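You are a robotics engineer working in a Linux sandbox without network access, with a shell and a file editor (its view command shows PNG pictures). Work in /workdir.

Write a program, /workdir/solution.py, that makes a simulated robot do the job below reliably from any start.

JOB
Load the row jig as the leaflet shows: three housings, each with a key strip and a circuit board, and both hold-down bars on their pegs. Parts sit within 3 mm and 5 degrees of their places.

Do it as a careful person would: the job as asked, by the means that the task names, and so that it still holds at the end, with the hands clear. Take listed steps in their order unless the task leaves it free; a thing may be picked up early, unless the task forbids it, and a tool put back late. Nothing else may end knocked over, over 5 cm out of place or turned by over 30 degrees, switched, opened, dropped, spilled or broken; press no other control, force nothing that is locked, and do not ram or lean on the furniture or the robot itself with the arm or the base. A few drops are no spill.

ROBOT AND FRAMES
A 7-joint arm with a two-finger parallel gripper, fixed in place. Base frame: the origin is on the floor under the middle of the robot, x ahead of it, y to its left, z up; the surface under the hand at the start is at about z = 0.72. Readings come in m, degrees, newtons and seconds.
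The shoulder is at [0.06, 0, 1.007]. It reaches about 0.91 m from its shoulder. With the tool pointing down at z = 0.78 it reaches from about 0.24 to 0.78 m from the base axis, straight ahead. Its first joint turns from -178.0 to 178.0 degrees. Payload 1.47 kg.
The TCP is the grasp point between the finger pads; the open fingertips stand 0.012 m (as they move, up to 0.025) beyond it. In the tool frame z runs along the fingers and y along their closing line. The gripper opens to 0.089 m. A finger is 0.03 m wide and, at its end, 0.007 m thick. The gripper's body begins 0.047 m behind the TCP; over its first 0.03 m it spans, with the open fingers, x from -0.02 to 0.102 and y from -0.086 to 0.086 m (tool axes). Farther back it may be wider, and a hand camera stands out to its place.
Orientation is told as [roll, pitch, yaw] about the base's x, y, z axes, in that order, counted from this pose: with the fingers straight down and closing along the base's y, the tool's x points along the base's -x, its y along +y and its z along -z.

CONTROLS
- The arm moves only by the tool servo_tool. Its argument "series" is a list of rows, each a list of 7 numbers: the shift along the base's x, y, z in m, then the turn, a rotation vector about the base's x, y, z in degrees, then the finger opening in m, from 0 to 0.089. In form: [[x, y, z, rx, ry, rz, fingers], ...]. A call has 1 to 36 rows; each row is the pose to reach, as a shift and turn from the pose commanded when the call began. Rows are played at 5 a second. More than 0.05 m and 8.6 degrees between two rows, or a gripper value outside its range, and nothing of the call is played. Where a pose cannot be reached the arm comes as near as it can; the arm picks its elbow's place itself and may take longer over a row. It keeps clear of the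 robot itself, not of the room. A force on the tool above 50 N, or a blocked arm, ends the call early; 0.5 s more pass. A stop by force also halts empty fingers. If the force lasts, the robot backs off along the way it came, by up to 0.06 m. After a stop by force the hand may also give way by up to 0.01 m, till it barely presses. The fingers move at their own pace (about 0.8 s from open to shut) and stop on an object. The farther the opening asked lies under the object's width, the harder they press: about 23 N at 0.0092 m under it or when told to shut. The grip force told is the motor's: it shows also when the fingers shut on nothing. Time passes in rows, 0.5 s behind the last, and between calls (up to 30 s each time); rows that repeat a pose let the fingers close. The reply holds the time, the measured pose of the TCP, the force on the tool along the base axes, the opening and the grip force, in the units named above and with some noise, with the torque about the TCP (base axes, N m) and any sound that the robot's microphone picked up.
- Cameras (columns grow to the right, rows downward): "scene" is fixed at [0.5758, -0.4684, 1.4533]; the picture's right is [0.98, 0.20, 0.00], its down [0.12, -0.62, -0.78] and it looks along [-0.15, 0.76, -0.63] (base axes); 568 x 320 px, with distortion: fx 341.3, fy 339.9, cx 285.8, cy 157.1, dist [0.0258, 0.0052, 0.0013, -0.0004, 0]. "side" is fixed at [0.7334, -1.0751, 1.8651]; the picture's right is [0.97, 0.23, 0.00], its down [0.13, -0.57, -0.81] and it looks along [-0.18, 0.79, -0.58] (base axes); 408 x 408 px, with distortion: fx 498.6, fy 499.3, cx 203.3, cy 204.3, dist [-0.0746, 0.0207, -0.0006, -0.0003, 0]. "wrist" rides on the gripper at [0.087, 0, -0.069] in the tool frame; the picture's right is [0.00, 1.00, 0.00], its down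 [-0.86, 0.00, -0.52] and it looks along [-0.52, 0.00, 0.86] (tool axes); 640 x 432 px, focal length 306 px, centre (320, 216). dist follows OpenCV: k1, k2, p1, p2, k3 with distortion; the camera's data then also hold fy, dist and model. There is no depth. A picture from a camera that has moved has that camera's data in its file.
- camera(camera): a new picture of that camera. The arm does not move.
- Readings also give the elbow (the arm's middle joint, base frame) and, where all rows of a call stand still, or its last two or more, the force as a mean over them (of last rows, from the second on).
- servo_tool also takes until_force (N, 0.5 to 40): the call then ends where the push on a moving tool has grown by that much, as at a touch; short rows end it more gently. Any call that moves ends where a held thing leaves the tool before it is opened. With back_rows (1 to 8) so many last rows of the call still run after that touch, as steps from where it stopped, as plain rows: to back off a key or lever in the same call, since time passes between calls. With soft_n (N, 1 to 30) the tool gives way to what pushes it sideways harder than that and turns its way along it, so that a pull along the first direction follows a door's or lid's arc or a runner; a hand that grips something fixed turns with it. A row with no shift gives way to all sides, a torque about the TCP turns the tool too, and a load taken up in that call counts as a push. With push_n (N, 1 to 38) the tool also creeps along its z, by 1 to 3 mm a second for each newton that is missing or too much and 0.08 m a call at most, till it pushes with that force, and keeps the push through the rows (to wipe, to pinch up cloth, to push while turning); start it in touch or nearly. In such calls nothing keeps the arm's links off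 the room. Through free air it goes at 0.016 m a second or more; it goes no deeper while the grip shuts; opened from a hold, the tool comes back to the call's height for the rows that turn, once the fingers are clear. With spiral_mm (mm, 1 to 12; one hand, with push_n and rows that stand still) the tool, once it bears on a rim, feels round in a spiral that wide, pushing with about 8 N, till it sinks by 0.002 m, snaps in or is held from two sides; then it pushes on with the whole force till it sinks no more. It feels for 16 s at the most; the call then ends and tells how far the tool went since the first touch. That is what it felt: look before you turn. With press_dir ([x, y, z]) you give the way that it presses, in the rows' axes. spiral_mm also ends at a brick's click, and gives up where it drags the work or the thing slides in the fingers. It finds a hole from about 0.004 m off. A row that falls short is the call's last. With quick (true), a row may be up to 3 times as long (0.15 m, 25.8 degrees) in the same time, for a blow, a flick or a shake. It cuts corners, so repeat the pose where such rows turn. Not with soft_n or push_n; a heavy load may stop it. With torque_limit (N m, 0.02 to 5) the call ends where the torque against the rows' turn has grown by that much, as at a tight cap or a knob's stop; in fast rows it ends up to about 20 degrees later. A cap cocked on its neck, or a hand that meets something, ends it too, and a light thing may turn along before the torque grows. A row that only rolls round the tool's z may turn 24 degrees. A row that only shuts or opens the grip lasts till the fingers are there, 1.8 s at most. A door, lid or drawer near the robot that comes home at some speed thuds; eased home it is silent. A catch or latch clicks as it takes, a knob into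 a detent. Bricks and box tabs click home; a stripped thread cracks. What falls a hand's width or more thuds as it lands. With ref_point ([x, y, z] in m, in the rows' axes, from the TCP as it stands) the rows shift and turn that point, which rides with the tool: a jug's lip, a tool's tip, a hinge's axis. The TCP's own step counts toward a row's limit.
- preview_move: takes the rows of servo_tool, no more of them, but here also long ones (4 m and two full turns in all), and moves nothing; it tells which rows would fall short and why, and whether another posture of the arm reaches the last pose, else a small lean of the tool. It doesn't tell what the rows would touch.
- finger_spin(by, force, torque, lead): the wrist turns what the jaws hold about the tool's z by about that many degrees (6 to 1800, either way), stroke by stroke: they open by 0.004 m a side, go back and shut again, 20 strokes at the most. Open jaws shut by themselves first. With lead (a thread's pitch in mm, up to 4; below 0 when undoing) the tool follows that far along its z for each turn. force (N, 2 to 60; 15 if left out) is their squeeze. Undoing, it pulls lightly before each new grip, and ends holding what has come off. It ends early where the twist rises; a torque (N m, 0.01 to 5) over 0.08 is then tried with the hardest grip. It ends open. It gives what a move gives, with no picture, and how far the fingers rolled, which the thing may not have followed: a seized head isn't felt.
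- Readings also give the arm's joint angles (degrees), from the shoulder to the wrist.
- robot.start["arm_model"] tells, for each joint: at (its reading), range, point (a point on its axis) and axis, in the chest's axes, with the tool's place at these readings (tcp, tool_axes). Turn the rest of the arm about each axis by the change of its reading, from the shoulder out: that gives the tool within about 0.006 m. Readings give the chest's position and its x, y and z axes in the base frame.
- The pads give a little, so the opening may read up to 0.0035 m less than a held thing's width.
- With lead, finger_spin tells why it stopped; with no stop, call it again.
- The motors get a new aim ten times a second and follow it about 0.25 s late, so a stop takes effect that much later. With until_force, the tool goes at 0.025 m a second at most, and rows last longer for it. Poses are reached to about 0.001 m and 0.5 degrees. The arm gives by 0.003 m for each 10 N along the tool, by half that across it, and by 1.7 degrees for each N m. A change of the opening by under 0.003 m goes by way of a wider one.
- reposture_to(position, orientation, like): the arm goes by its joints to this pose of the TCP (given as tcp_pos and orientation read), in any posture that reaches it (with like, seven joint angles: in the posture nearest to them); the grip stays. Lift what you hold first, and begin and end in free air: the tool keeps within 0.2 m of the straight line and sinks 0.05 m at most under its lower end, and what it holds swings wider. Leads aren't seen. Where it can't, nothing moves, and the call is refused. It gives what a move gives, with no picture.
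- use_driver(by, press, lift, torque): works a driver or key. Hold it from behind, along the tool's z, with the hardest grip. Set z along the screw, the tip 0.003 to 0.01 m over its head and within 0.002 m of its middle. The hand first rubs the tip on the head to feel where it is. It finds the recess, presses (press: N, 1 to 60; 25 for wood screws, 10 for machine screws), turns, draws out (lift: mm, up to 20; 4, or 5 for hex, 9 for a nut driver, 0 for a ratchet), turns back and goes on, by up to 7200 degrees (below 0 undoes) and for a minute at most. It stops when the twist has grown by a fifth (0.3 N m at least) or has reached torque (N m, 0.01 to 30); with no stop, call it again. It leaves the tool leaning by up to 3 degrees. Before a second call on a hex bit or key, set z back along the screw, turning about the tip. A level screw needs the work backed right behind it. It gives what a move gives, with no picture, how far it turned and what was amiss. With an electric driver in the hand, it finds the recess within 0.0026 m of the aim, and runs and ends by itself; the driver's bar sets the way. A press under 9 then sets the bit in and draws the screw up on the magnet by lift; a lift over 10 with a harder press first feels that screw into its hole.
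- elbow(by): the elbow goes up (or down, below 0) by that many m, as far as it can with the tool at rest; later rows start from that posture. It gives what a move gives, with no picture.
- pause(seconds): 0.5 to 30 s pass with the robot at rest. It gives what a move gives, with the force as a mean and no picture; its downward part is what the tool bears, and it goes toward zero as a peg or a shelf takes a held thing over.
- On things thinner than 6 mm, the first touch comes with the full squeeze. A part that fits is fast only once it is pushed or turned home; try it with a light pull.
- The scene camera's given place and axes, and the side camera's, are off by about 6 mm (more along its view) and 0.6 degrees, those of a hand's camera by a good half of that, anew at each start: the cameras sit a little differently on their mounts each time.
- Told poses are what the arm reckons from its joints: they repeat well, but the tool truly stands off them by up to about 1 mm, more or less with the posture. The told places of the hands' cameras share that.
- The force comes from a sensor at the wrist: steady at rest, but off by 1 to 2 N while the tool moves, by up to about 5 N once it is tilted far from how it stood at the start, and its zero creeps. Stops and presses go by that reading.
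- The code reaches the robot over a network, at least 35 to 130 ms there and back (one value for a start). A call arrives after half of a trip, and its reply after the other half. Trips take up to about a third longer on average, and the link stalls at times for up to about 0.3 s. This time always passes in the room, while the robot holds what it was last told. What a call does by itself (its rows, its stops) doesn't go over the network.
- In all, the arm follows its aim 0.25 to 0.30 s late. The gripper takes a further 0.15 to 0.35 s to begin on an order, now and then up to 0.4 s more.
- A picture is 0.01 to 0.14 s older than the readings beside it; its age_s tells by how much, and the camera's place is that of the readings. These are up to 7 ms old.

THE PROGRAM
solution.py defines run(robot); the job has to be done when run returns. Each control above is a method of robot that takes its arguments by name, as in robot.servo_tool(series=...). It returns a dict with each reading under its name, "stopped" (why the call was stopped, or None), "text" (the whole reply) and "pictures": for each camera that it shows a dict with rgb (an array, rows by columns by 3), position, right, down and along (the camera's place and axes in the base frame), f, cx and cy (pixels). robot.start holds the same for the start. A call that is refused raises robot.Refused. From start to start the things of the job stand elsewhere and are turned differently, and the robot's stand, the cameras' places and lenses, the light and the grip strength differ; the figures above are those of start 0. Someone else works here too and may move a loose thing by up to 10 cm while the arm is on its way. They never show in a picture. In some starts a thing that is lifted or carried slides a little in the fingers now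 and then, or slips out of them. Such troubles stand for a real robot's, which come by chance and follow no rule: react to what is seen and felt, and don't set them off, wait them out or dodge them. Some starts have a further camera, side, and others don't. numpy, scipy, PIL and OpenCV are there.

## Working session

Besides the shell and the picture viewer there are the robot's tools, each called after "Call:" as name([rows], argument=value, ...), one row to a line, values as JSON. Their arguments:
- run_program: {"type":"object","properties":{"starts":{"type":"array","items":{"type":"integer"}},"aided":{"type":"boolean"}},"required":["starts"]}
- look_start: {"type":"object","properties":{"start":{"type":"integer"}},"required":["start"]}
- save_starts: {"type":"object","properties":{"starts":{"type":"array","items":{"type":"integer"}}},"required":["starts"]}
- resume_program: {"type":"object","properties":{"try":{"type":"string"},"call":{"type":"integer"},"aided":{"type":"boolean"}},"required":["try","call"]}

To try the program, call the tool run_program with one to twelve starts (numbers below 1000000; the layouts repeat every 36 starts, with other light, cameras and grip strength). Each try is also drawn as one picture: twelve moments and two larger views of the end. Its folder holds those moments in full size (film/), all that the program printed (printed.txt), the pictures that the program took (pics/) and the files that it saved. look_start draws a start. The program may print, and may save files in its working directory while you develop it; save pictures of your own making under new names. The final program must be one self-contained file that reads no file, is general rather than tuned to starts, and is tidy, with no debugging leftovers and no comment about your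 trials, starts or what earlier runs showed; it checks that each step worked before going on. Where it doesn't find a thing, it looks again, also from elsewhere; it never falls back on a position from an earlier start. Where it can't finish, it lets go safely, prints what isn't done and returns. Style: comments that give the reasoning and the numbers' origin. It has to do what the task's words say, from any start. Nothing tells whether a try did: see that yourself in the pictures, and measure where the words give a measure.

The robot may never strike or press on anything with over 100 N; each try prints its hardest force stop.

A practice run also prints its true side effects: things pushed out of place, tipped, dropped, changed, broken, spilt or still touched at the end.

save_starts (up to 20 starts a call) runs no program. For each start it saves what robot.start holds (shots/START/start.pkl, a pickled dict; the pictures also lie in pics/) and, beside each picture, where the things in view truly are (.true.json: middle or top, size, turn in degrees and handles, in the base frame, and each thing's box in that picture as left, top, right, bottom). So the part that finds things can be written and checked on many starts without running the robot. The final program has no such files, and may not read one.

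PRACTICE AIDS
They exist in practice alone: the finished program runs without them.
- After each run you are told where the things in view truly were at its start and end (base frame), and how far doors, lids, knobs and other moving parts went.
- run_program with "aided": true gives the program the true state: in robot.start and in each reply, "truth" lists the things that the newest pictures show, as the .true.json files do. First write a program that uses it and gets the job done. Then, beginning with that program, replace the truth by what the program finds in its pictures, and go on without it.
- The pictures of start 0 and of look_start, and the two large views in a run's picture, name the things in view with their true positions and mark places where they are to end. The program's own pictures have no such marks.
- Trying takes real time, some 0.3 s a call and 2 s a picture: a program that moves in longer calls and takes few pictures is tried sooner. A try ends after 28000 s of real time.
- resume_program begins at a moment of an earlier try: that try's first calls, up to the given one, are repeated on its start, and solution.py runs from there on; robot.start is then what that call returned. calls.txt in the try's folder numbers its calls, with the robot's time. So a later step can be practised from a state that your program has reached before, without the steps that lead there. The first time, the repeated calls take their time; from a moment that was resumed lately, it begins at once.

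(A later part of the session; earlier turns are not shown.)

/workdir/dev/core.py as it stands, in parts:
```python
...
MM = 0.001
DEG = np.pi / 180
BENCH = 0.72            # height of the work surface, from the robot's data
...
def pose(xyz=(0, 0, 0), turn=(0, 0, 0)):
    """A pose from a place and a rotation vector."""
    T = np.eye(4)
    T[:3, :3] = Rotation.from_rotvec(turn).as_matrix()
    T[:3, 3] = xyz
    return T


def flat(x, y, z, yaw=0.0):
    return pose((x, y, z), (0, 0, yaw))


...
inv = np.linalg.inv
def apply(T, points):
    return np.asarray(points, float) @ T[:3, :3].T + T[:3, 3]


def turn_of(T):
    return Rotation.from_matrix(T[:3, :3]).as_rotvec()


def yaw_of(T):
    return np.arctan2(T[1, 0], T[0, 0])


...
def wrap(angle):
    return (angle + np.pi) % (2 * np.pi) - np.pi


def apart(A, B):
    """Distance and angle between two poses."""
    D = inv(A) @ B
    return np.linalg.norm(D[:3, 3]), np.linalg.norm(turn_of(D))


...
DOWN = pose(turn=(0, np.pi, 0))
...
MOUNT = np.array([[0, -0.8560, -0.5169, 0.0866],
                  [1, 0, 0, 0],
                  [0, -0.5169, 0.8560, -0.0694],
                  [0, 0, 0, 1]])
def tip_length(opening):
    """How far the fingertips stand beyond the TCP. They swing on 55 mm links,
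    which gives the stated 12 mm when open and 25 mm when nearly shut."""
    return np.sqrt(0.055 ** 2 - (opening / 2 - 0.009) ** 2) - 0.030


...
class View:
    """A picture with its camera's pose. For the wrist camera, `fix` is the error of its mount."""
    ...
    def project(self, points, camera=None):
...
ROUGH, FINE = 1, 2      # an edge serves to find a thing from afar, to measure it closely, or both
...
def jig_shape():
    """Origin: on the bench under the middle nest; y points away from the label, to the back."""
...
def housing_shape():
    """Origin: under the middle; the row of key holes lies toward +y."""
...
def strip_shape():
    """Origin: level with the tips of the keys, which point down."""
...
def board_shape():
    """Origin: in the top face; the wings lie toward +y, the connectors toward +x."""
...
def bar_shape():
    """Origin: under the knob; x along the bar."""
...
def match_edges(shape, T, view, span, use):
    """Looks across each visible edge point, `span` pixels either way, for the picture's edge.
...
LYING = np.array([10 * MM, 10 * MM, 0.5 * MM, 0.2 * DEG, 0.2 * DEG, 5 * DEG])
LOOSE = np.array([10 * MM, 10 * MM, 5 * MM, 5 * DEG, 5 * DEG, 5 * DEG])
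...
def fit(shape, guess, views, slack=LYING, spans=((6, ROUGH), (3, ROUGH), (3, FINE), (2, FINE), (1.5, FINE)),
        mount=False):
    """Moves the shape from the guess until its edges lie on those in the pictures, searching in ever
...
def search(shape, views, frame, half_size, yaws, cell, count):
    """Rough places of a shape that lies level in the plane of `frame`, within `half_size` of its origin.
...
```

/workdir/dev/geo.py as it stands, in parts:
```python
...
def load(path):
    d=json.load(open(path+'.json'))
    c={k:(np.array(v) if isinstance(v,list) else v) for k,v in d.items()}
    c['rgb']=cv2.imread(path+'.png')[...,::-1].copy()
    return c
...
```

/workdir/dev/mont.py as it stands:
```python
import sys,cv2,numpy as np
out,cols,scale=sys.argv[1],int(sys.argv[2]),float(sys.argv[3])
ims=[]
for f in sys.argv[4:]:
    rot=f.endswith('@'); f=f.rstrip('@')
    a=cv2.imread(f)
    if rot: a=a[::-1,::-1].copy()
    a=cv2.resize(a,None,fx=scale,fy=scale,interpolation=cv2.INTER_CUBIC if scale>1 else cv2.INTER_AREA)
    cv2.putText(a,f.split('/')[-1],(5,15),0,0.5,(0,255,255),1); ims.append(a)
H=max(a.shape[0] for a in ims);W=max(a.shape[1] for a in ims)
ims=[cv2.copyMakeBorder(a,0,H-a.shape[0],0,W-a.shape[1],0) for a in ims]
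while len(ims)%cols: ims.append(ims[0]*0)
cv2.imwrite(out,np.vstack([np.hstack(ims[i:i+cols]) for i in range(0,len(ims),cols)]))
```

View /workdir/start0/pics/000_scene.png

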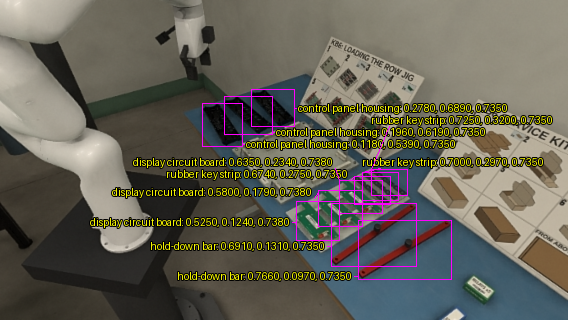

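```bash
cd /workdir; ls runs runs/005_start11 runs/005_start11/pics | head -120; cat runs/005_start11/printed.txt | cut -c1-200 | head -60; cat shots/11/pics/*scene.true.json | head -c 2500
```

```text
runs:
002_start1
004_start4
005_start11
006_start11
007_start11

runs/005_start11:
ba.pkl
calls.txt
film
film.png
pics
printed.txt
solution.py

runs/005_start11/pics:
000_scene.json
000_scene.png
000_side.json
000_side.png
000_wrist.json
000_wrist.png
004_wrist.json
004_wrist.png
007_wrist.json
007_wrist.png
009_wrist.json
009_wrist.png
011_wrist.json
011_wrist.png
014_wrist.json
014_wrist.png
016_wrist.json
016_wrist.png
018_wrist.json
018_wrist.png
021_wrist.json
021_wrist.png
023_wrist.json
023_wrist.png
025_wrist.json
025_wrist.png
030_wrist.json
030_wrist.png
033_wrist.json
033_wrist.png
037_wrist.json
037_wrist.png
039_wrist.json
039_wrist.png
041_wrist.json
041_wrist.png
044_wrist.json
044_wrist.png
046_wrist.json
046_wrist.png
048_wrist.json
048_wrist.png
052_wrist.json
052_wrist.png
054_wrist.json
054_wrist.png
057_wrist.json
057_wrist.png
059_wrist.json
059_wrist.png
061_wrist.json
061_wrist.png
064_wrist.json
064_wrist.png
067_wrist.json
067_wrist.png
069_wrist.json
069_wrist.png
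072_wrist.json
072_wrist.png
074_wrist.json
074_wrist.png
078_wrist.json
078_wrist.png
080_wrist.json
080_wrist.png
083_wrist.json
083_wrist.png
085_wrist.json
085_wrist.png
087_wrist.json
087_wrist.png
091_wrist.json
091_wrist.png
093_wrist.json
093_wrist.png
096_wrist.json
096_wrist.png
098_wrist.json
098_wrist.png
100_wrist.json
100_wrist.png
106_wrist.json
106_wrist.png
108_wrist.json
108_wrist.png
110_wrist.json
110_wrist.png
112_wrist.json
112_wrist.png
115_wrist.json
115_wrist.png
go [ 0.42 -0.2   1.  ] [0, 0, 0] 0.089 -> [0.4198, -0.1998, 1.0006] [0.0, 0.0, 0.0] 0.0889 [-0.1, 0.2, -0.1] [-64.3, -14.6, 32.2, 124.2, 8.3, 68.5, 144.0] None []
post [0.42, -0.07, 0.95] [0, 0, 90] [-11. -19.   0. 139.  -0.  60.  79.] -> time_s: 3.8
tcp_pos: [0.42, -0.0704, 0.9498]
orientation: [-0.2, 0.0, 90.1]
contact_force: [-0.1, 0.1, 0.1]
wrist_torque: [-0.01, -0.01, 0.0]
opening: 0.0889
finger_force: 0.0
joint angles: [-11.3, -18.9, 0.2, 139.0, 0.1, 59.7, 78.7]
elbow: [0.016, 0.0091, 1.3009]
chest position: [0.0001, 0.0, 1.0069]
chest axes: [[1.0, 0.0, 0.0], [0.0, 1.0, 0.0], [0.0, 0.0, 1.0]]
go [ 0.42   -0.0733  0.9471] [0, 6, 90] 0.089 -> [0.4202, -0.0728, 0.9475] [0.3, 5.9, 89.9] 0.0889 [-0.2, 0.0, 0.2] [-12.0, -18.9, 3.6, 139.7, -5.5, 58.7, 84.3] None []
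go [ 0.4188 -0.0738  0.9471] [0, 6, 135] 0.089 -> [0.4186, -0.0735, 0.9476] [0.0, 5.8, 134.8] 0.0889 [-0.5, -0.1, 0.1] [-5.1, -22.5, -4.4, 143.6, -6.2, 54.4, 39.3] None []
go [ 0.4183 -0.075   0.9471] [0, 6, 180] 0.089 -> [0.418, -0.0744, 0.9472] [0.3, 5.9, -180.0] 0.0889 [0.1, 0.1, 0.5] [3.0, -24.1, -14.3, 144.6, -6.2, 53.1, -6.9] None []
go [ 0.4188 -0.0762  0.9471] [0, 6, -135] 0.089 -> [0.4187, -0.0761, 0.9473] [0.0, 5.9, -134.9] 0.0889 [-0.1, 0.3, 0.1] [12.0, -23.2, -24.9, 142.0, -5.6, 56.1, -53.5] None []
go [ 0.42   -0.0767  0.9471] [0, 6, -90] 0.089 -> [0.4202, -0.0762, 0.9475] [0.2, 6.0, -89.9] 0.0889 [-0.1, 0.1, 0.0] [20.9, -20.9, -33.4, 137.8, -6.2, 61.0, -97.7] None []
go [0.42   0.0018 0.8873] [0, -9, -90] 0.089 -> [0.4201, 0.0026, 0.8867] [0.1, -9.2, -90.0] 0.0889 [-0.6, 0.0, 0.1] [23.1, -14.7, -17.8, 145.6, -17.7, 50.5, -72.6] None []
go [ 0.37   -0.3799  0.7978] [0, 26, -90] 0.089 -> [0.3698, -0.3796, 0.7981] [0.3, 26.0, -90.2] 0.0889 [0.7, 0.3, -0.4] [-22.7, 41.6, -42.8, 97.8, 39.1, 79.8, -170.6] None []
go [ 0.37   -0.32    0.8052] [0, -14, -90] 0.089 -> [0.3697, -0.3193, 0.8053] [0.2, -14.1, -90.2] 0.0889 [-0.5, 0.1, -0.2] [29.3, 22.4, -68.5, 141.6, 25.0, 23.0, -148.3] None []
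go [ 0.52   -0.3799  0.7978] [0, 26, -90] 0.089 -> [0.5201, -0.38, 0.7974] [0.0, 26.1, -90.2] 0.0889 [0.8, 0.1, -0.5] [-27.7, 56.9, -32.9, 65.6, 42.6, 88.6, -153.4] None []
go [ 0.52   -0.32    0.8052] [0, -14, -90] 0.089 -> [0.5197, -0.3199, 0.8052] [0.2, -13.9, -90.1] 0.0889 [-1.0, 0.0, 0.2] [17.9, 40.0, -53.5, 113.1, 31.7, 37.7, -141.0] None []
go [ 0.42 -0.33  0.92] [0, 0, -90] 0.089 -> [0.4201, -0.33, 0.9199] [0.2, 0.0, -90.0] 0.0889 [-0.3, 0.2, -0.2] [22.8, 16.4, -69.7, 117.1, 18.3, 58.3, -146.0] None []
go [ 0.42 -0.33  0.92] [0, 0, 180] 0.089 -> [0.42, -0.3297, 0.9202] [0.3, 0.1, 180.0] 0.0889 [-0.2, 0.3, -0.2] [31.4, 33.1, -84.5, 115.6, 36.5, 65.6, -68.9] None []
go [ 0.3221 -0.332   0.7978] [0, 26, 180] 0.089 -> [0.322, -0.3311, 0.7981] [0.3, 26.1, 179.8] 0.0889 [-0.1, 0.3, 1.1] [12.4, 16.2, -69.3, 144.0, 73.7, 37.4, -117.6] None []
go [ 0.4032 -0.332   0.8168] [0, -19, 180] 0.089 -> [0.403, -0.3319, 0.8171] [0.4, -19.0, 179.7] 0.0889 [0.0, 0.0, -0.5] [18.8, 49.6, -68.8, 109.2, 34.0, 68.3, -64.5] None []
go [ 0.42 -0.33  0.92] [0, 0, 90] 0.089 -> [0.42, -0.3294, 0.9201] [0.1, -0.2, 90.0] 0.0889 [-0.1, 0.0, -0.3] [30.9, 52.1, -93.5, 113.1, 53.4, 78.8, 10.4] None []
go [ 0.37   -0.2841  0.7978] [0, 26, 90] 0.089 -> [0.3701, -0.2841, 0.7984] [0.1, 25.8, 89.9] 0.0889 [-1.0, -0.3, 0.5] [57.2, 68.7, -82.0, 144.5, 79.7, 42.6, 7.8] None []
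go [ 0.37   -0.344   0.8052] [0, -14, 90] 0.089 -> [0.37, -0.3434, 0.8053] [0.1, -14.0, 90.1] 0.0889 [0.1, -0.2, -0.4] [11.7, 54.1, -76.3, 113.8, 59.4, 79.7, -0.9] None []
go [ 0.52   -0.2841  0.7978] [0, 26, 90] 0.089 -> [0.5194, -0.2842, 0.7981] [0.0, 26.0, 90.1] 0.0889 [-1.1, -0.1, 0.6] [45.8, 74.6, -79.2, 117.7, 69.1, 49.6, 26.5] None []
go [ 0.52   -0.344   0.8052] [0, -14, 90] 0.089 -> [0.5198, -0.3435, 0.8055] [0.1, -13.8, 90.0] 0.0889 [0.4, 0.5, -0.2] [4.0, 62.1, -68.2, 86.5, 63.4, 85.8, 17.0] None []
go [ 0.415  -0.486   0.8623] [0, 11, 90] 0.089 -> [0.4144, -0.4855, 0.8627] [0.2, 11.2, 90.1] 0.0889 [-0.7, 0.2, 0.1] [5.8, 62.7, -80.0, 98.8, 63.1, 66.0, 2.5] None []
go [ 0.415  -0.5599  0.8056] [0, -24, 90] 0.089 -> [0.415, -0.5458, 0.8145] [0.1, -18.3, 90.0] 0.0889 [0.8, 0.3, -0.5] [-50.3, 78.2, -56.5, 24.1, 61.0, 105.3, 20.5] None []
go [ 0.42 -0.2   0.92] [0, 0, 90] 0.089 -> [0.4193, -0.186, 0.9288] [0.1, 5.7, 89.9] 0.0889 [0.0, 0.2, 0.3] [66.6, 59.9, -108.7, 131.9, 53.5, 77.4, 22.4] None []
go [0.29   0.0047 0.7984] [0, -24, 90] 0.089 -> [0.2888, 0.0184, 0.8071] [0.0, -18.3, 89.9] 0.0889 [0.8, 0.4, -0.4] [107.4, 65.9, -111.2, 167.9, 73.2, 86.9, 27.6] None []
go [0.29   0.0724 0.7892] [0, 16, 90] 0.089 -> [0.2894, 0.0863, 0.798] [0.1, 21.8, 90.0] 0.0889 [-0.8, -0.3, 0.3] [139.7, 101.8, -92.8, 157.1, 71.2, 95.1, 69.9] None []
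go [0.38   0.0047 0.7984] [0, -24, 90] 0.089 -> [0.3801, 0.0182, 0.8078] [0.2, -18.6, 89.9] 0.0889 [0.3, 0.5, -0.3] [87.2, 72.3, -99.6, 150.2, 81.2, 96.0, 26.8] None []
go [0.38   0.0724 0.7892] [0, 16, 90] 0.089 -> [0.3797, 0.0863, 0.7983] [0.0, 21.8, 89.7] 0.0889 [-0.8, -0.1, 0.4] [117.8, 95.8, -92.7, 143.1, 71.6, 86.9, 64.6] None []
go [0.55   0.0047 0.7984] [0, -24, 90] 0.089 -> [0.5494, 0.0187, 0.8072] [0.1, -18.5, 90.1] 0.0889 [0.8, 0.4, -0.8] [62.3, 72.9, -88.7, 116.2, 86.2, 96.3, 37.1] None []
go [0.55   0.0724 0.7892] [0, 16, 90] 0.089 -> [0.5498, 0.085, 0.7983] [0.1, 21.7, 90.0] 0.0889 [-0.9, 0.0, 0.4] [84.5, 93.4, -93.3, 110.5, 72.5, 84.9, 64.3] None []
go [0.42 0.2  0.92] [0, 0, 90] 0.089 -> [0.4191, 0.2133, 0.9297] [0.0, 5.6, 90.0] 0.0889 [-0.3, -0.1, -0.2] [108.8, 82.1, -111.9, 122.2, 65.7, 102.1, 71.5] None []
go [0.434  0.2384 0.7818] [0, 6, 90] 0.089 -> [0.4334, 0.2514, 0.7908] [0.0, 11.7, 89.8] 0.0889 [-0.7, 0.3, 0.1] [109.9, 92.3, -94.5, 119.3, 78.2, 93.1, 80.0] None []
go [0.434  0.3084 0.7818] [0, 6, 90] 0.089 -> [0.4335, 0.3216, 0.7908] [0.0, 11.7, 89.8] 0.0889 [-0.2, 0.1, 0.2] [108.5, 91.8, -94.7, 108.5, 78.4, 95.0, 89.3] None []
go [0.434  0.3784 0.7818] [0, 6, 90] 0.089 -> [0.4332, 0.3918, 0.7909] [0.0, 11.7, 89.8] 0.0889 [-0.6, 0.0, 0.0] [105.0, 90.7, -94.6, 95.4, 78.7, 96.5, 98.7] None []
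go [0.434  0.235  0.7952] [0, -14, 90] 0.089 -> [0.4332, 0.249, 0.8039] [0.1, -8.2, 89.8] 0.0889 [0.0, 0.3, -0.5] [108.9, 84.3, -95.0, 129.7, 90.0, 93.2, 69.4] None []
go [0.43 0.24 0.9 ] [0, 0, 180] 0.089 -> [0.4299, 0.2544, 0.9095] [0.3, 5.8, -180.0] 0.0889 [-0.1, 0.2, -0.2] [114.4, 79.6, -107.5, 125.0, 72.4, 92.3, -13.5] None []
go [0.3656 0.17   0.7818] [0, 6, 180] 0.089 -> [0.3656, 0.183, 0.7912] [0.4, 11.8, -179.9] 0.0889 [-0.1, 0.3, 0.5] [133.6, 90.5, -92.3, 152.6, 91.7, 80.2, -19.4] None []
go [0.3656 0.24   0.7818] [0, 6, 180] 0.089 -> [0.3658, 0.253, 0.7912] [0.4, 11.7, -179.9] 0.0889 [0.0, 0.2, 0.2] [134.5, 92.9, -92.5, 143.8, 91.3, 82.1, -9.4] None []
go [0.3656 0.31   0.7818] [0, 6, 180] 0.089 -> [0.3653, 0.3232, 0.7913] [0.4, 11.8, -179.9] 0.0889 [-0.1, 0.5, 0.1] [133.0, 93.1, -92.7, 133.5, 90.1, 82.4, -0.4] None []
go [0.4284 0.24   0.7951] [0, -4, 180] 0.089 -> [0.428, 0.2543, 0.8045] [0.0, 1.7, 180.0] 0.0889 [0.0, 0.6, -0.2] [112.4, 86.3, -95.0, 127.4, 84.5, 90.1, -15.3] None []
go [0.4657 0.24   0.8049] [0, -24, 180] 0.089 -> [0.4655, 0.2542, 0.8141] [0.3, -18.5, -179.9] 0.0889 [0.4, 0.1, -0.9] [87.9, 78.3, -90.6, 102.1, 73.5, 105.9, -14.8] None []
go [0.43 0.24 0.9 ] [0, 0, -90] 0.089 -> [0.4292, 0.2539, 0.9091] [0.3, 5.7, -90.2] 0.0889 [0.2, 0.3, -0.5] [112.4, 68.4, -104.6, 124.4, 69.8, 90.3, -104.4] None []
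go [0.434  0.1016 0.7818] [0, 6, -90] 0.089 -> [0.4334, 0.1159, 0.7904] [-0.1, 11.6, -90.2] 0.0889 [0.4, 0.4, -0.4] [98.1, 67.4, -91.0, 140.4, 83.3, 81.1, -132.0] None []
go [0.434  0.1716 0.7818] [0, 6, -90] 0.089 -> [0.4332, 0.1856, 0.7905] [0.3, 11.8, -90.0] 0.0889 [0.3, 0.2, -0.4] [105.1, 68.5, -89.7, 137.1, 85.7, 80.1, -122.2] None []
go [0.434  0.2416 0.7818] [0, 6, -90] 0.089 -> [0.4343, 0.2548, 0.7907] [0.3, 11.8, -90.1] 0.0889 [0.5, 0.0, -0.7] [108.7, 69.6, -87.7, 131.0, 87.1, 79.1, -112.5] None []
go [0.434  0.245  0.7952] [0, -14, -90] 0.089 -> [0.4339, 0.2586, 0.8044] [0.3, -8.5, -90.1] 0.0889 [-0.3, 0.0, -0.1] [110.8, 77.4, -89.9, 120.7, 70.7, 81.9, -98.2] None []
go [0.434  0.4181 0.7977] [0, -39, -90] 0.089 -> [0.4339, 0.4312, 0.8066] [0.3, -33.4, -90.2] 0.0889 [-1.2, 0.1, 0.5] [89.5, 84.6, -85.1, 58.0, 53.7, 105.6, -61.9] None []
go [0.43 0.24 0.9 ] [0, 0, -90] 0.089 -> [0.4294, 0.2546, 0.9089] [0.1, 5.5, -90.2] 0.0889 [0.2, -0.1, -0.4] [113.3, 64.7, -103.3, 124.2, 67.3, 87.3, -103.1] None []
go [0.43 0.24 0.9 ] [0, 0, 0] 0.089 -> [0.4297, 0.2546, 0.909] [0.4, 5.9, -0.1] 0.0889 [0.3, 0.3, -0.3] [111.7, 33.6, -89.0, 119.7, 38.5, 71.0, -175.3] None []
go [0.5024 0.17   0.7818] [0, 6, 0] 0.089 -> [0.502, 0.1828, 0.7914] [0.2, 11.4, -0.1] 0.0889 [0.0, 0.1, -0.5] [51.2, 27.7, -32.8, 114.5, 23.1, 55.1, -175.3] None []
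{"time_s": 0.0, "things": [{"name": "control panel housing", "centre": [0.316, 0.264, 0.735], "size": [0.264, 0.07, 0.03], "yaw": -97.0, "tilt": 0, "foot_top_z": [0.72, 0.75], "box": [211, 97, 245, 139]}, {"name": "rubber key strip", "centre": [0.505, -0.331, 0.735], "size": [0.131, 0.016, 0.009], "yaw": -89.0, "tilt": 0, "foot_top_z": [0.731, 0.74], "box": [355, 165, 390, 191]}, {"name": "display circuit board", "centre": [0.292, -0.332, 0.738], "size": [0.148, 0.059, 0.011], "yaw": -91.0, "tilt": 0, "foot_top_z": [0.733, 0.744], "box": [308, 194, 351, 230]}, {"name": "control panel housing", "centre": [0.434, 0.239, 0.735], "size": [0.264, 0.07, 0.03], "yaw": -92.0, "tilt": 0, "foot_top_z": [0.72, 0.75], "box": [225, 89, 275, 128]}, {"name": "rubber key strip", "centre": [0.538, -0.333, 0.735], "size": [0.131, 0.016, 0.009], "yaw": -90.0, "tilt": 0, "foot_top_z": [0.731, 0.74], "box": [362, 160, 398, 186]}, {"name": "display circuit board", "centre": [0.37, -0.332, 0.738], "size": [0.148, 0.059, 0.011], "yaw": -89.0, "tilt": 0, "foot_top_z": [0.733, 0.744], "box": [327, 181, 369, 215]}, {"name": "control panel housing", "centre": [0.535, 0.263, 0.735], "size": [0.264, 0.07, 0.03], "yaw": 93.0, "tilt": 0, "foot_top_z": [0.72, 0.75], "box": [239, 79, 292, 113]}, {"name": "rubber key strip", "centre": [0.572, -0.335, 0.735], "size": [0.131, 0.016, 0.009], "yaw": -90.0, "tilt": 0, "foot_top_z": [0.731, 0.74], "box": [369, 156, 404, 181]}, {"name": "display circuit board", "centre": [0.448, -0.332, 0.738], "size": [0.148, 0.059, 0.011], "yaw": -91.0, "tilt": 0, "foot_top_z": [0.733, 0.744], "box": [344, 169, 386, 201]}, {"name": "hold-down bar", "centre": [0.415, -0.479, 0.735], "size": [0.018, 0.304, 0.03], "yaw": -80.0, "tilt": 0, "foot_top_z": [0.72, 0.75], "box": [363,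 190, 418, 266]}, {"name": "hold-down bar", "centre": [0.413, -0.562, 0.735], "size": [0.018, 0.304, 0.03], "yaw": 92.0, "tilt": 0, "foot_top_z": [0.72, 0.75], "box": [380, 212, 450, 285]}, {"name": "foam parts rest", "centre": [0.42, -0.333, 0.727], "size": [0.16, 0.33, 0.015], "yaw": -90.0, "tilt": 0, "foot_top_z": [0.72, 0.735], "box": [298, 156, 408, 242]}]}
```

```bash
cd /workdir; python3 dev/mont.py view/all5.png 6 0.42 $(ls runs/005_start11/pics/*wrist.png); python3 - <<'E'
import pickle
s=pickle.load(open('/workdir/shots/11/start.pkl','rb'))
print({k:v for k,v in s.items() if k not in('pictures','text')})
print(s['text'])
E
```

```text
{'stopped': None, 'time_s': 0.0, 'tcp_pos': [0.4173, -0.3327, 1.0767], 'orientation': [0.0, 0.0, 0.0], 'contact_force': [0.0, 0.0, 0.0], 'wrist_torque': [0.0, 0.0, 0.0], 'opening': 0.0889, 'finger_force': 0.0, 'joint angles': [-71.5, 2.2, 29.2, 96.6, -1.1, 81.5, 137.9], 'elbow': [0.102, -0.046, 1.2981], 'chest position': [0.0001, 0.0, 1.0069], 'chest axes': [[1.0, 0.0, 0.0], [0.0, 1.0, 0.0], [0.0, 0.0, 1.0]], 'arm_model': {'at': [-71.48, 2.21, 29.23, 96.63, -1.08, 81.48, 137.93], 'range': [[-175.0, 175.0], [-116.0, 118.0], [-175.0, 175.0], [-3.0, 181.0], [-175.0, 175.0], [-95.0, 178.0], [-175.0, 175.0]], 'point': [[0.06, 0.0, 0.0], [0.06, 0.0, 0.0], [0.0636, -0.0107, 0.2928], [0.1024, -0.046, 0.291], [0.3613, -0.2819, 0.3167], [0.3613, -0.2819, 0.3167], [0.4176, -0.3328, 0.2196]], 'axis': [[0.0, 0.0, 1.0], [0.9482, 0.3176, 0.0], [0.0122, -0.0365, 0.9993], [0.6725, 0.7398, 0.0188], [0.7336, -0.6631, -0.1488], [0.6706, 0.7418, 0.0002], [-0.0004, 0.0006, -1.0]], 'slides': [False, False, False, False, False, False, False], 'tcp': [0.4175, -0.3327, 0.0698], 'tool_axes': [[-1.0, 0.0007, 0.0004], [0.0007, 1.0, 0.0006], [-0.0004, 0.0006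, -1.0]]}}
time_s: 0.0
tcp_pos: [0.4173, -0.3327, 1.0767]
orientation: [0.0, 0.0, 0.0]
contact_force: [0.0, 0.0, 0.0]
wrist_torque: [0.0, 0.0, 0.0]
opening: 0.0889
finger_force: 0.0
joint angles: [-71.5, 2.2, 29.2, 96.6, -1.1, 81.5, 137.9]
elbow: [0.102, -0.046, 1.2981]
chest position: [0.0001, 0.0, 1.0069]
chest axes: [[1.0, 0.0, 0.0], [0.0, 1.0, 0.0], [0.0, 0.0, 1.0]]
```

View /workdir/view/all5.png

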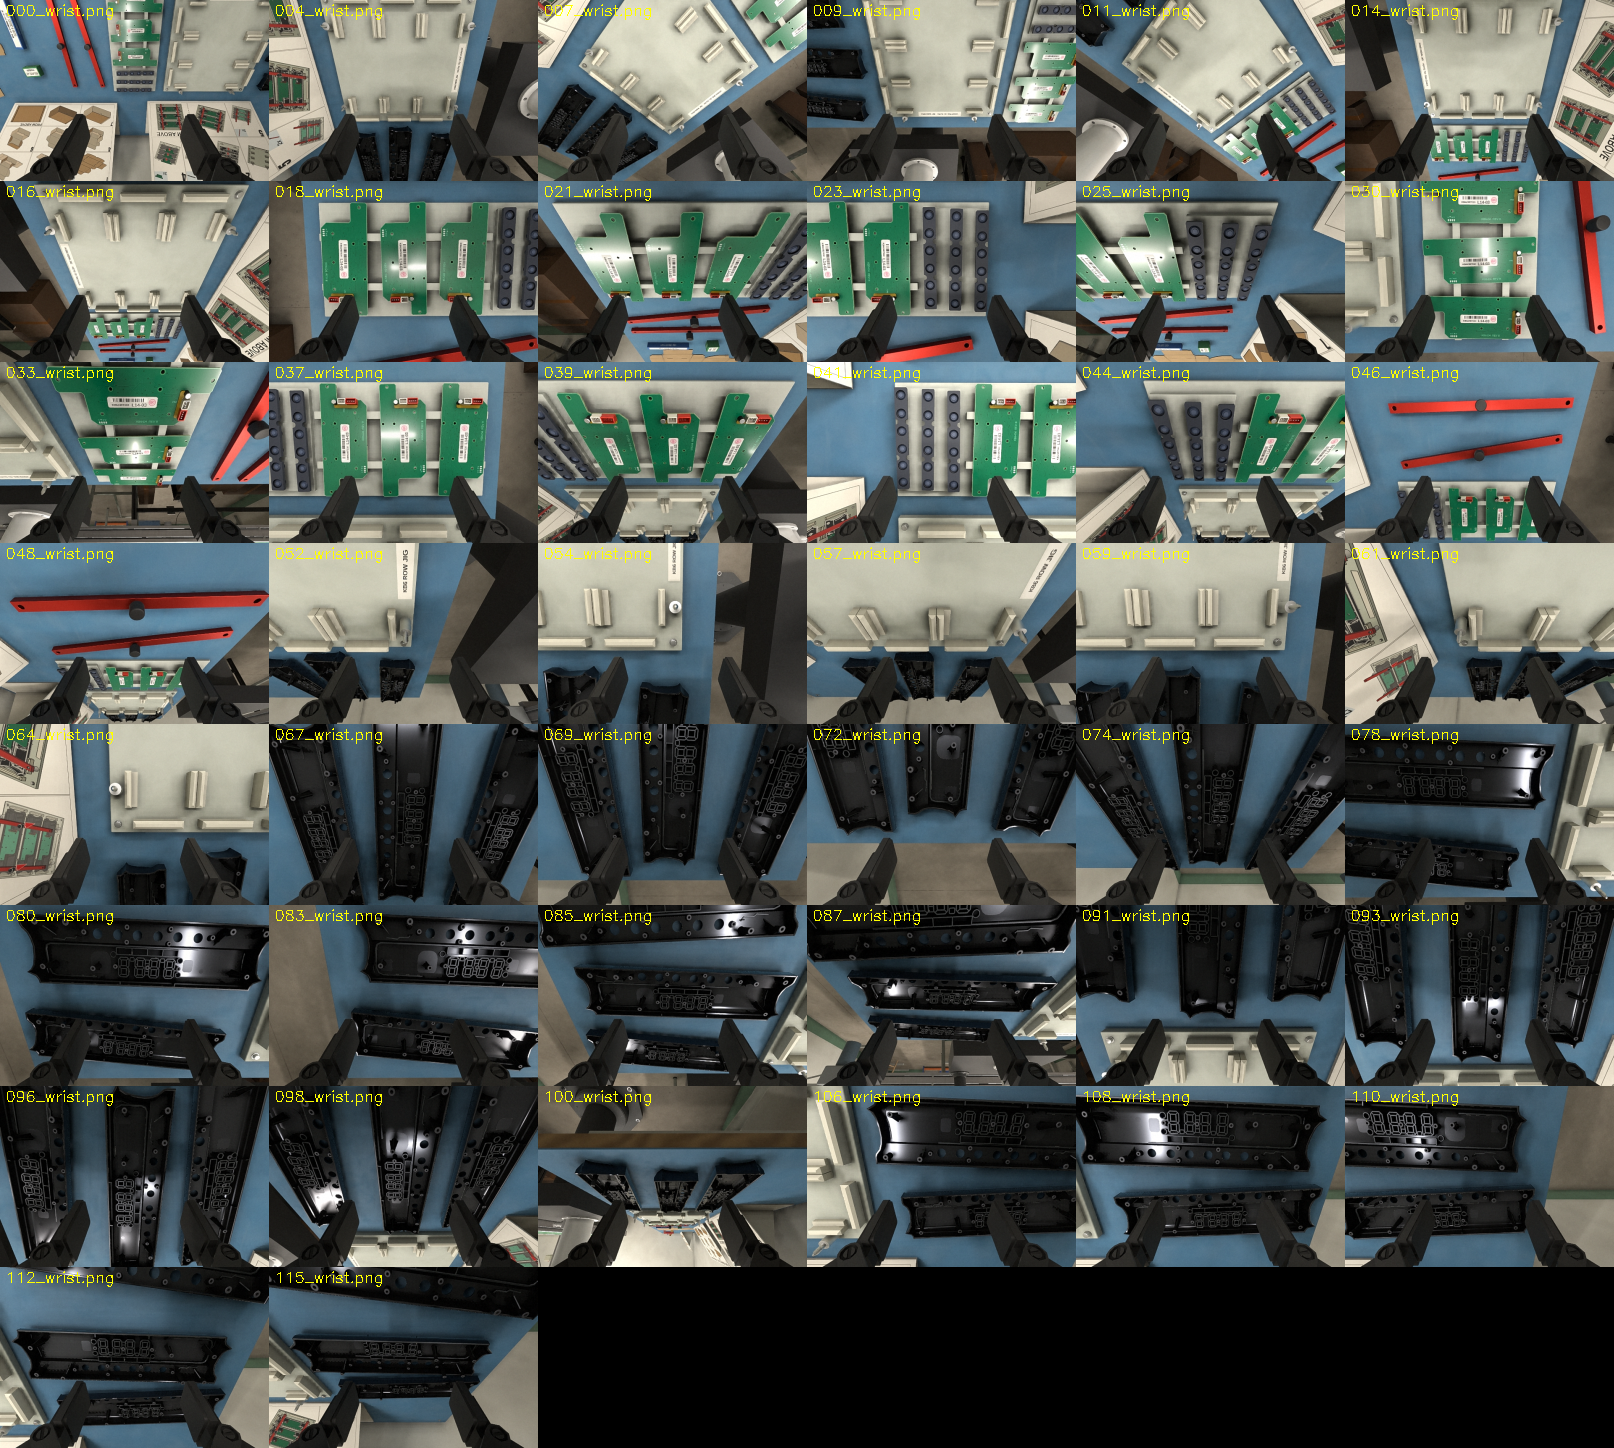

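```bash
cd /workdir/dev; cat > dbg.py <<'E'
from core import *
import geo, json, pickle, glob, time
def draw(view, items, scale=2, gain=1.0, out=None):
    im=np.clip(view.rgb*gain,0,255).astype(np.uint8)[...,::-1]
    im=cv2.resize(im,None,fx=scale,fy=scale,interpolation=cv2.INTER_CUBIC)
    for it in items:
        shape,T=it[:2]; use=it[2] if len(it)>2 else FINE
        pts,normal,found,clear=match_edges(shape,T,view,1.5,use)
        uv=view.project(apply(T,pts))
        for p,n,f,c in zip(uv,normal,found,clear):
            ok=c>0.3 and np.linalg.norm(p-f)<1
            q=(p+0.5)*scale-0.5; t=np.array([-n[1],n[0]])*2.5
            cv2.line(im,tuple(np.int32((q-t)*16)),tuple(np.int32((q+t)*16)),(0,255,255) if ok else (255,0,255),1,cv2.LINE_AA,4)
    if out: cv2.imwrite(out,im)
    return im
def show(T): return np.r_[T[:3,3]*1000, Rotation.from_matrix(T[:3,:3]).as_euler('xyz',degrees=True)].round(2)
np.set_printoptions(suppress=True,linewidth=200)
E
cat > t2.py <<'E'
from dbg import *
P='../runs/005_start11/pics/%03d_wrist'
J=jig_shape()
for ids in ([4,7,9,11,14,16],[4,9,14],[4,14],[9,14,16],[4,9,16]):
    vs=[View(geo.load(P%i),0.089) for i in ids]
    t=time.time()
    r=search(J,vs[:1],flat(0.43,-0.07,BENCH),(0.08,0.08),np.arange(0,360,2)*DEG,0.003,1)
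    print(r[0][0],show(r[0][1]),time.time()-t)
    g=flat(*r[0][1][:3,3],-90*DEG)
    f=fit(J,g,vs,mount=True,spans=((12,ROUGH),(8,ROUGH),(4,ROUGH),(3,3),(3,FINE),(2,FINE),(1.5,FINE)))
    fix=inv(vs[0].told)@vs[0].camera
    print(ids,show(f.pose),f.score,f.seen,show(fix),time.time()-t)
    if len(ids)==6: 
        draw(vs[2],[(J,f.pose)],out='../view/a.png')
        for k in range(4):
            print(k,fit(J,f.pose@flat(0,0,0,k*np.pi/2),vs[2:3])[1:])
E
python3 t2.py
```

```text
0.4442275 [427. -70. 720.   0.   0.   0.] 0.13422393798828125
[4, 7, 9, 11, 14, 16] [430.32 -70.57 720.17  -0.1   -0.06 -90.43] 0.9405135647407832 4.497282608695652 [-0.26  0.43 -8.28  0.29 -0.19  0.32] 0.24564409255981445
0 (np.float64(0.900355871886121), np.float64(0.7635869565217391))
1 (np.float64(0.2552618384361267), np.float64(0.6956521739130435))
2 (np.float64(0.7165991902834008), np.float64(0.6711956521739131))
3 (np.float64(0.2546045879522959), np.float64(0.6956521739130435))
0.4442275 [427. -70. 720.   0.   0.   0.] 0.12900662422180176
[4, 9, 14] [430.21 -70.59 719.97  -0.12  -0.08 -90.06] 0.9361357252543512 2.1875 [-0.51  0.41 -8.09  0.3  -0.06 -0.02] 0.18349599838256836
0.4442275 [427. -70. 720.   0.   0.   0.] 0.13265442848205566
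[4, 14] [430.17 -70.57 719.97  -0.08  -0.06 -90.06] 0.9503869209580749 1.423913043478261 [-0.55  0.28 -8.11  0.29 -0.05 -0.01] 0.16903948783874512
0.43464825 [430. -70. 720.   0.   0. -90.] 0.13045120239257812
[9, 14, 16] [430.31 -70.77 720.04  -0.02  -0.05 -90.48] 0.9241247865502077 2.233695652173913 [-0.44  0.68 -8.01  0.34 -0.15  0.39] 0.18606853485107422
0.4442275 [427. -70. 720.   0.   0.   0.] 0.13256311416625977
[4, 9, 16] [430.41 -70.56 720.04  -0.08  -0.04 -90.19] 0.9197629611836824 2.2744565217391304 [-0.57  0.41 -8.13  0.31 -0.11  0.11] 0.19141387939453125
```

```bash
cd /workdir/dev; cat > arm.py <<'E'


# ---------------------------------------------------------------- the arm

OPEN = 0.089
SHOULDER = np.array([0.06, 0, 1.007])


def azimuth(T):
    return np.arctan2(T[1, 3] - SHOULDER[1], T[0, 3] - SHOULDER[0])


def stretch(T):
    """How far the wrist is from the shoulder, as a share of the straight arm's 0.649 m.
    By the arm's model the wrist lies 0.247 m behind the TCP and 0.076 m beside the tool's axis."""
    flange = T[:3, 3] - 0.247 * T[:3, 2] - SHOULDER
    along = flange @ T[:3, 2]
    return np.hypot(along, np.linalg.norm(flange - along * T[:3, 2]) - 0.076) / 0.649


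def roll_joint(T):
    """The last joint's angle for a tool that points down, with the elbow upright."""
    return wrap(azimuth(T) - yaw_of(T))


def raised(T, by):
    return flat(0, 0, by) @ T


class Arm:
    """Moves the tool to poses in the base frame, and keeps the newest readings."""

    def __init__(self, robot):
        self.robot = robot
        self.grip = OPEN
        self.fix = np.eye(4)
        self.note(robot.start)

    def note(self, reply):
        self.tool = pose(reply['tcp_pos'], Rotation.from_euler('xyz', reply['orientation'], True).as_rotvec()) @ DOWN
        self.opening = reply['opening']
        self.force = np.array(reply['contact_force'])
        self.joints = np.array(reply['joint angles'])
        self.stopped = reply['stopped']
        self.reply = reply

    def move(self, *targets, grip=None, step=0.04, hold=2, **options):
        """Goes along straight legs, `step` a row, and tells whether nothing stopped it.
        Rows count from the measured pose, so a lag of the joints behind their aim cancels."""
        self.grip = self.grip if grip is None else float(np.clip(grip, 0, OPEN))
        path = [self.tool]
        for target in targets:
            start = path[-1]
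            shift, turn = target[:3, 3] - start[:3, 3], turn_of(target @ inv(start))
            count = int(max(np.linalg.norm(shift) / step, np.linalg.norm(turn) / (8 * DEG))) + 1
            for share in np.arange(1, count + 1) / count:
                path.append(pose(start[:3, 3] + share * shift, share * turn) @ pose(turn=turn_of(start)))
        while len(path) > 1:
            start, part, path = path[0], path[1:31], path[30:]
            part += [part[-1]] * (hold if len(path) < 2 else 0)
            rows = [[*(T[:3, 3] - start[:3, 3]), *(turn_of(T @ inv(start)) / DEG), self.grip] for T in part]
            self.note(self.robot.servo_tool(series=np.array(rows).tolist(), **options))
            if self.stopped:
                return False
        return apart(self.tool, targets[-1])[0] < 5 * MM

    def fingers(self, opening):
        self.move(self.tool, grip=opening, hold=0)

    def swing(self, T):
        """Goes through free air by the joints, into the posture with the elbow upright."""
        like = [azimuth(T) / DEG, 0, 0, 110, 0, 70, roll_joint(T) / DEG]
        orientation = Rotation.from_matrix((T @ inv(DOWN))[:3, :3]).as_euler('xyz', True)
        self.note(self.robot.reposture_to(position=T[:3, 3].tolist(), orientation=orientation.tolist(),
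                                          like=np.array(like).tolist()))
        self.note(self.robot.pause(seconds=0.5))

    def look(self):
        return View(self.robot.camera(camera='wrist')['pictures']['wrist'], self.opening, self.fix)
E
cat > x1.py <<'E'

def show(T): return np.r_[T[:3,3]*1000, Rotation.from_matrix(T[:3,:3]).as_euler('xyz',degrees=True)].round(2).tolist()
JIG,HOUSING,STRIP,BOARD,BAR=jig_shape(),housing_shape(),strip_shape(),board_shape(),bar_shape()
WIDE=((12,ROUGH),(8,ROUGH),(4,ROUGH),(3,3),(3,FINE),(2,FINE),(1.5,FINE))
def eye_pose(point, heading, height, slant=0):
    """tool pose at which the camera looks at point; slant: from vertical"""
    cam = flat(*point, heading) @ pose(turn=(0, slant, 0)) @ flat(0,0,height) @ flat(0,0,0,-np.pi/2) @ pose(turn=(np.pi,0,0))
    return cam @ inv(MOUNT)
def hand(x,z,width,flip=False):
    return flat(x,0,z+tip_length(width),0 if flip else np.pi)@DOWN
def log(a,tag):
    r=a.reply; print(tag,r['time_s'],r['tcp_pos'],r['orientation'],'F',r['contact_force'],r['wrist_torque'],'g',r['opening'],r['finger_force'],'J',r['joint angles'],r['stopped'])
def calibrate(a,robot):
    v=View(robot.start['pictures']['scene'])
    J=search(JIG,[v],flat(0.2,0,BENCH),(0.6,0.8),np.arange(0,90,3)*DEG,0.006,1)[0][1]
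    a.swing(eye_pose(J[:3,3],azimuth(J),0.34,10*DEG)); log(a,'look')
    views=[a.look()]
    J=search(JIG,views,flat(*J[:3,3]),(0.12,0.12),np.arange(0,180,2)*DEG,0.003,1)[0][1]
    fs=[fit(JIG,J@flat(0,0,0,k*np.pi/2),views,LOOSE,WIDE) for k in range(4)]
    print([round(f.score,2) for f in fs]); J=max(fs,key=lambda f:f.score).pose; J=flat(J[0,3],J[1,3],BENCH,yaw_of(J))
    for turn,h,sl in ((-90,0.22,31),(90,0.22,31),(0,0.26,0)):
        a.swing(eye_pose(J[:3,3],yaw_of(J)+(90+turn)*DEG,h,sl*DEG)); log(a,'cal'); views.append(a.look())
    f=fit(JIG,J,views,LYING,WIDE,True); a.fix=inv(views[0].told)@views[0].camera
    print('jig',show(f.pose),f.score,'fix',show(a.fix))
    return f.pose
def survey(a,J):
    views=[]
    for u in (-0.33,0.26,0.45):
        a.swing(eye_pose(apply(J,(u,0,0)),yaw_of(J)+np.pi/2,0.32,5*DEG)); log(a,'survey'); views.append(a.look())
    out={}
    for name,S,z,n,vs,u in (('h',HOUSING,0,3,views[:1],-0.33),('s',STRIP,0.011,3,views[1:2],0.26),('b',BOARD,0.017,3,views[1:2],0.26),('r',BAR,0,2,views[2:],0.45)):
        out[name]=[]
        for sc,T in search(S,vs,J@flat(u,0,z),(0.2,0.22),np.arange(0,360 if name=='b' else 180,2)*DEG,0.002,n+1):
            fs=[fit(S,T@flat(0,0,0,k*np.pi),vs) for k in range(2 if name=='h' else 1)]
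            f=max(fs,key=lambda f:f.score)
            print(name,round(sc,2),[round(f.score,2) for f in fs],show(inv(J)@f.pose))
            out[name].append(f.pose)
        out[name]=out[name][:n]
    return out
E
cat > x1run.py <<'E'
def run(robot):
    a=Arm(robot)
    J=calibrate(a,robot)
    P=survey(a,J)
    print('J=',J.tolist()); print('FIX=',a.fix.tolist()); print('P=',{k:[T.tolist() for T in v] for k,v in P.items()})
E
cat core.py arm.py x1.py x1run.py > ../solution.py; python3 - <<'E'
import sys; sys.path.insert(0,'/workdir')
from solution import *
T=eye_pose((0.4,0,0.72),0,0.3,31.13*DEG); print(T.round(3)); print(hand(0,0,0.016).round(3))
E
```

```text
[[ 1.     0.    -0.     0.468]
 [ 0.    -1.     0.    -0.   ]
 [-0.    -0.    -1.     0.907]
 [ 0.     0.     0.     1.   ]]
[[ 1.    -0.    -0.     0.   ]
 [-0.    -1.     0.     0.   ]
 [-0.     0.    -1.     0.025]
 [ 0.     0.     0.     1.   ]]
```

Call:
run_program(starts=[11])

```text
start 11: the program ran to its end; ended at 30 s after 21 calls; force stops 0; side effects: none; picture: runs/008_start11/film.png
truly, at the start (base frame, m): control panel housing middle [0.316, 0.264, 0.735], turned -97.0 degrees; rubber key strip middle [0.505, -0.331, 0.735], turned -89.0 degrees; display circuit board middle [0.292, -0.332, 0.738], turned -91.0 degrees; control panel housing middle [0.434, 0.239, 0.735], turned -92.0 degrees; rubber key strip middle [0.538, -0.333, 0.735], turned -90.0 degrees; display circuit board middle [0.37, -0.332, 0.738], turned -89.0 degrees; control panel housing middle [0.535, 0.263, 0.735], turned 93.0 degrees; rubber key strip middle [0.572, -0.335, 0.735], turned -90.0 degrees; display circuit board middle [0.448, -0.332, 0.738], turned -91.0 degrees; hold-down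 bar middle [0.415, -0.479, 0.735], turned -80.0 degrees; hold-down bar middle [0.413, -0.562, 0.735], turned 92.0 degrees; foam parts rest middle [0.42, -0.333, 0.727], turned -90.0 degrees
truly, at the end (base frame, m): control panel housing middle [0.316, 0.264, 0.735], turned -97.0 degrees; rubber key strip middle [0.505, -0.331, 0.735], turned -89.0 degrees; display circuit board middle [0.292, -0.332, 0.738], turned -91.0 degrees; control panel housing middle [0.434, 0.239, 0.735], turned -92.0 degrees; rubber key strip middle [0.538, -0.333, 0.735], turned -90.0 degrees; display circuit board middle [0.37, -0.332, 0.738], turned -89.0 degrees; control panel housing middle [0.535, 0.263, 0.735], turned 93.0 degrees; rubber key strip middle [0.572, -0.335, 0.735], turned -90.0 degrees; display circuit board middle [0.448, -0.332, 0.738], turned -91.0 degrees; hold-down bar middle [0.415, -0.479, 0.735], turned -80.0 degrees; hold-down bar middle [0.413, -0.562, 0.735], turned 92.0 degrees; key carton middle [0.355, -0.695, 0.728], turned -2.0 degrees; relay carton middle [0.5, -0.688, 0.73], turned -86.0 degrees; foam parts rest middle [0.42, -0.333, 0.727], turned -90.0 degrees; mailer left inner wall middle [0.39, -0.796, 0.721], turned to 0.0 degrees (shut 90.0, open 0.0); leaflet middle [0.739, -0.615, 0.853], turned -90.0 degrees
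truly, parts that move: mailer left inner wall turns from 90 (shut) to 0 (open) degrees: 0 at the start, 0 to 0 on the way, 0 at the end
4476969917, 0.13313905718296773], [-0.00044307016235282064, -0.001251322243572064, 0.9999991189403488, 0.7197075285792359], [0.0, 0.0, 0.0, 1.0]]], 's': [[[-0.011384941760359844, 0.9999343904760621, 0.0012640586930154655, 0.5381233757673864], [-0.9999351772776962, -0.011384735274838076, -0.00017042694798914467, -0.3325839173356449], [-0.00015602479276638197, -0.0012659170541670845, 0.9999991865548074, 0.7305669441574899], [0.0, 0.0, 0.0, 1.0]], [[0.009270819129229306, 0.999956231897999, 0.0012594447302392026, 0.5046382581219229], [-0.9999570083673147, 0.009271041570939161, -0.00017089552423491623, -0.33056267380232895], [-0.00018256440891252783, -0.0012578062431587958, 0.9999991922965196, 0.7306041227620914], [0.0, 0.0, 0.0, 1.0]], [[0.005537841078710603, 0.9999839555514729, 0.0011920385131283793, 0.5717265938347841], [-0.999984655014729, 0.005538014102191264, -0.00014189741889826703, -0.3346128827022798], [-0.00014849666832849332, -0.0011912344159596148, 0.9999992794543934, 0.7305484802636455], [0.0, 0.0, 0.0, 1.0]]], 'b': [[[0.02407481405360706, 0.9997096308646622, 0.0010282435144393829, 0.36978410489723346], [-0.9997100770945131, 0.024075217353958907, -0.00038166090004104444, -0.3321098629631035], [-0.0004063052635984339, -0.001018756987892108, 0.9999993985249355, 0.7367241918394254], [0.0, 0.0, 0.0, 1.0]], [[-0.011630576526341571, 0.9999314741823807, 0.0013329025155678009, 0.4481879742474392], [-0.9999323455451568, -0.011630320106789839, -0.0001999669358490164, -0.33187772369680973], [-0.00018445115002404148, -0.0013351380695248805, 0.999999091691642, 0.7366869516896657], [0.0, 0.0, 0.0, 1.0]], [[-0.015674826026297512, 0.9998761616494487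, 0.0014004264390273808, 0.29161776832761493], [-0.9998770847405452, -0.01567433422900077, -0.0003614653876916321, -0.3319202537746859], [-0.0003394698723457944, -0.0014059202123148748, 0.9999989540737343, 0.7368672391908522], [0.0, 0.0, 0.0, 1.0]]], 'r': [[[0.9845718379022544, -0.17497544097719567, 0.0013751598500286915, 0.4154763875592351], [0.17497618277254248, 0.9845725689586313, -0.0004380828134414059, -0.4788694062918441], [-0.001277290932805074, 0.0006719442220434776, 0.9999989585088757, 0.719719313698772], [0.0, 0.0, 0.0, 1.0]], [[0.999522343723707, -0.030884727470230966, 0.001103633162414967, 0.413144111717355], [0.03088514564432761, 0.9995228738565295, -0.00036389024820857946, -0.5614876970062302], [-0.0010918679390353812, 0.0003978023047067369, 0.9999993247886368, 0.7197254875810554], [0.0, 0.0, 0.0, 1.0]]]}
```

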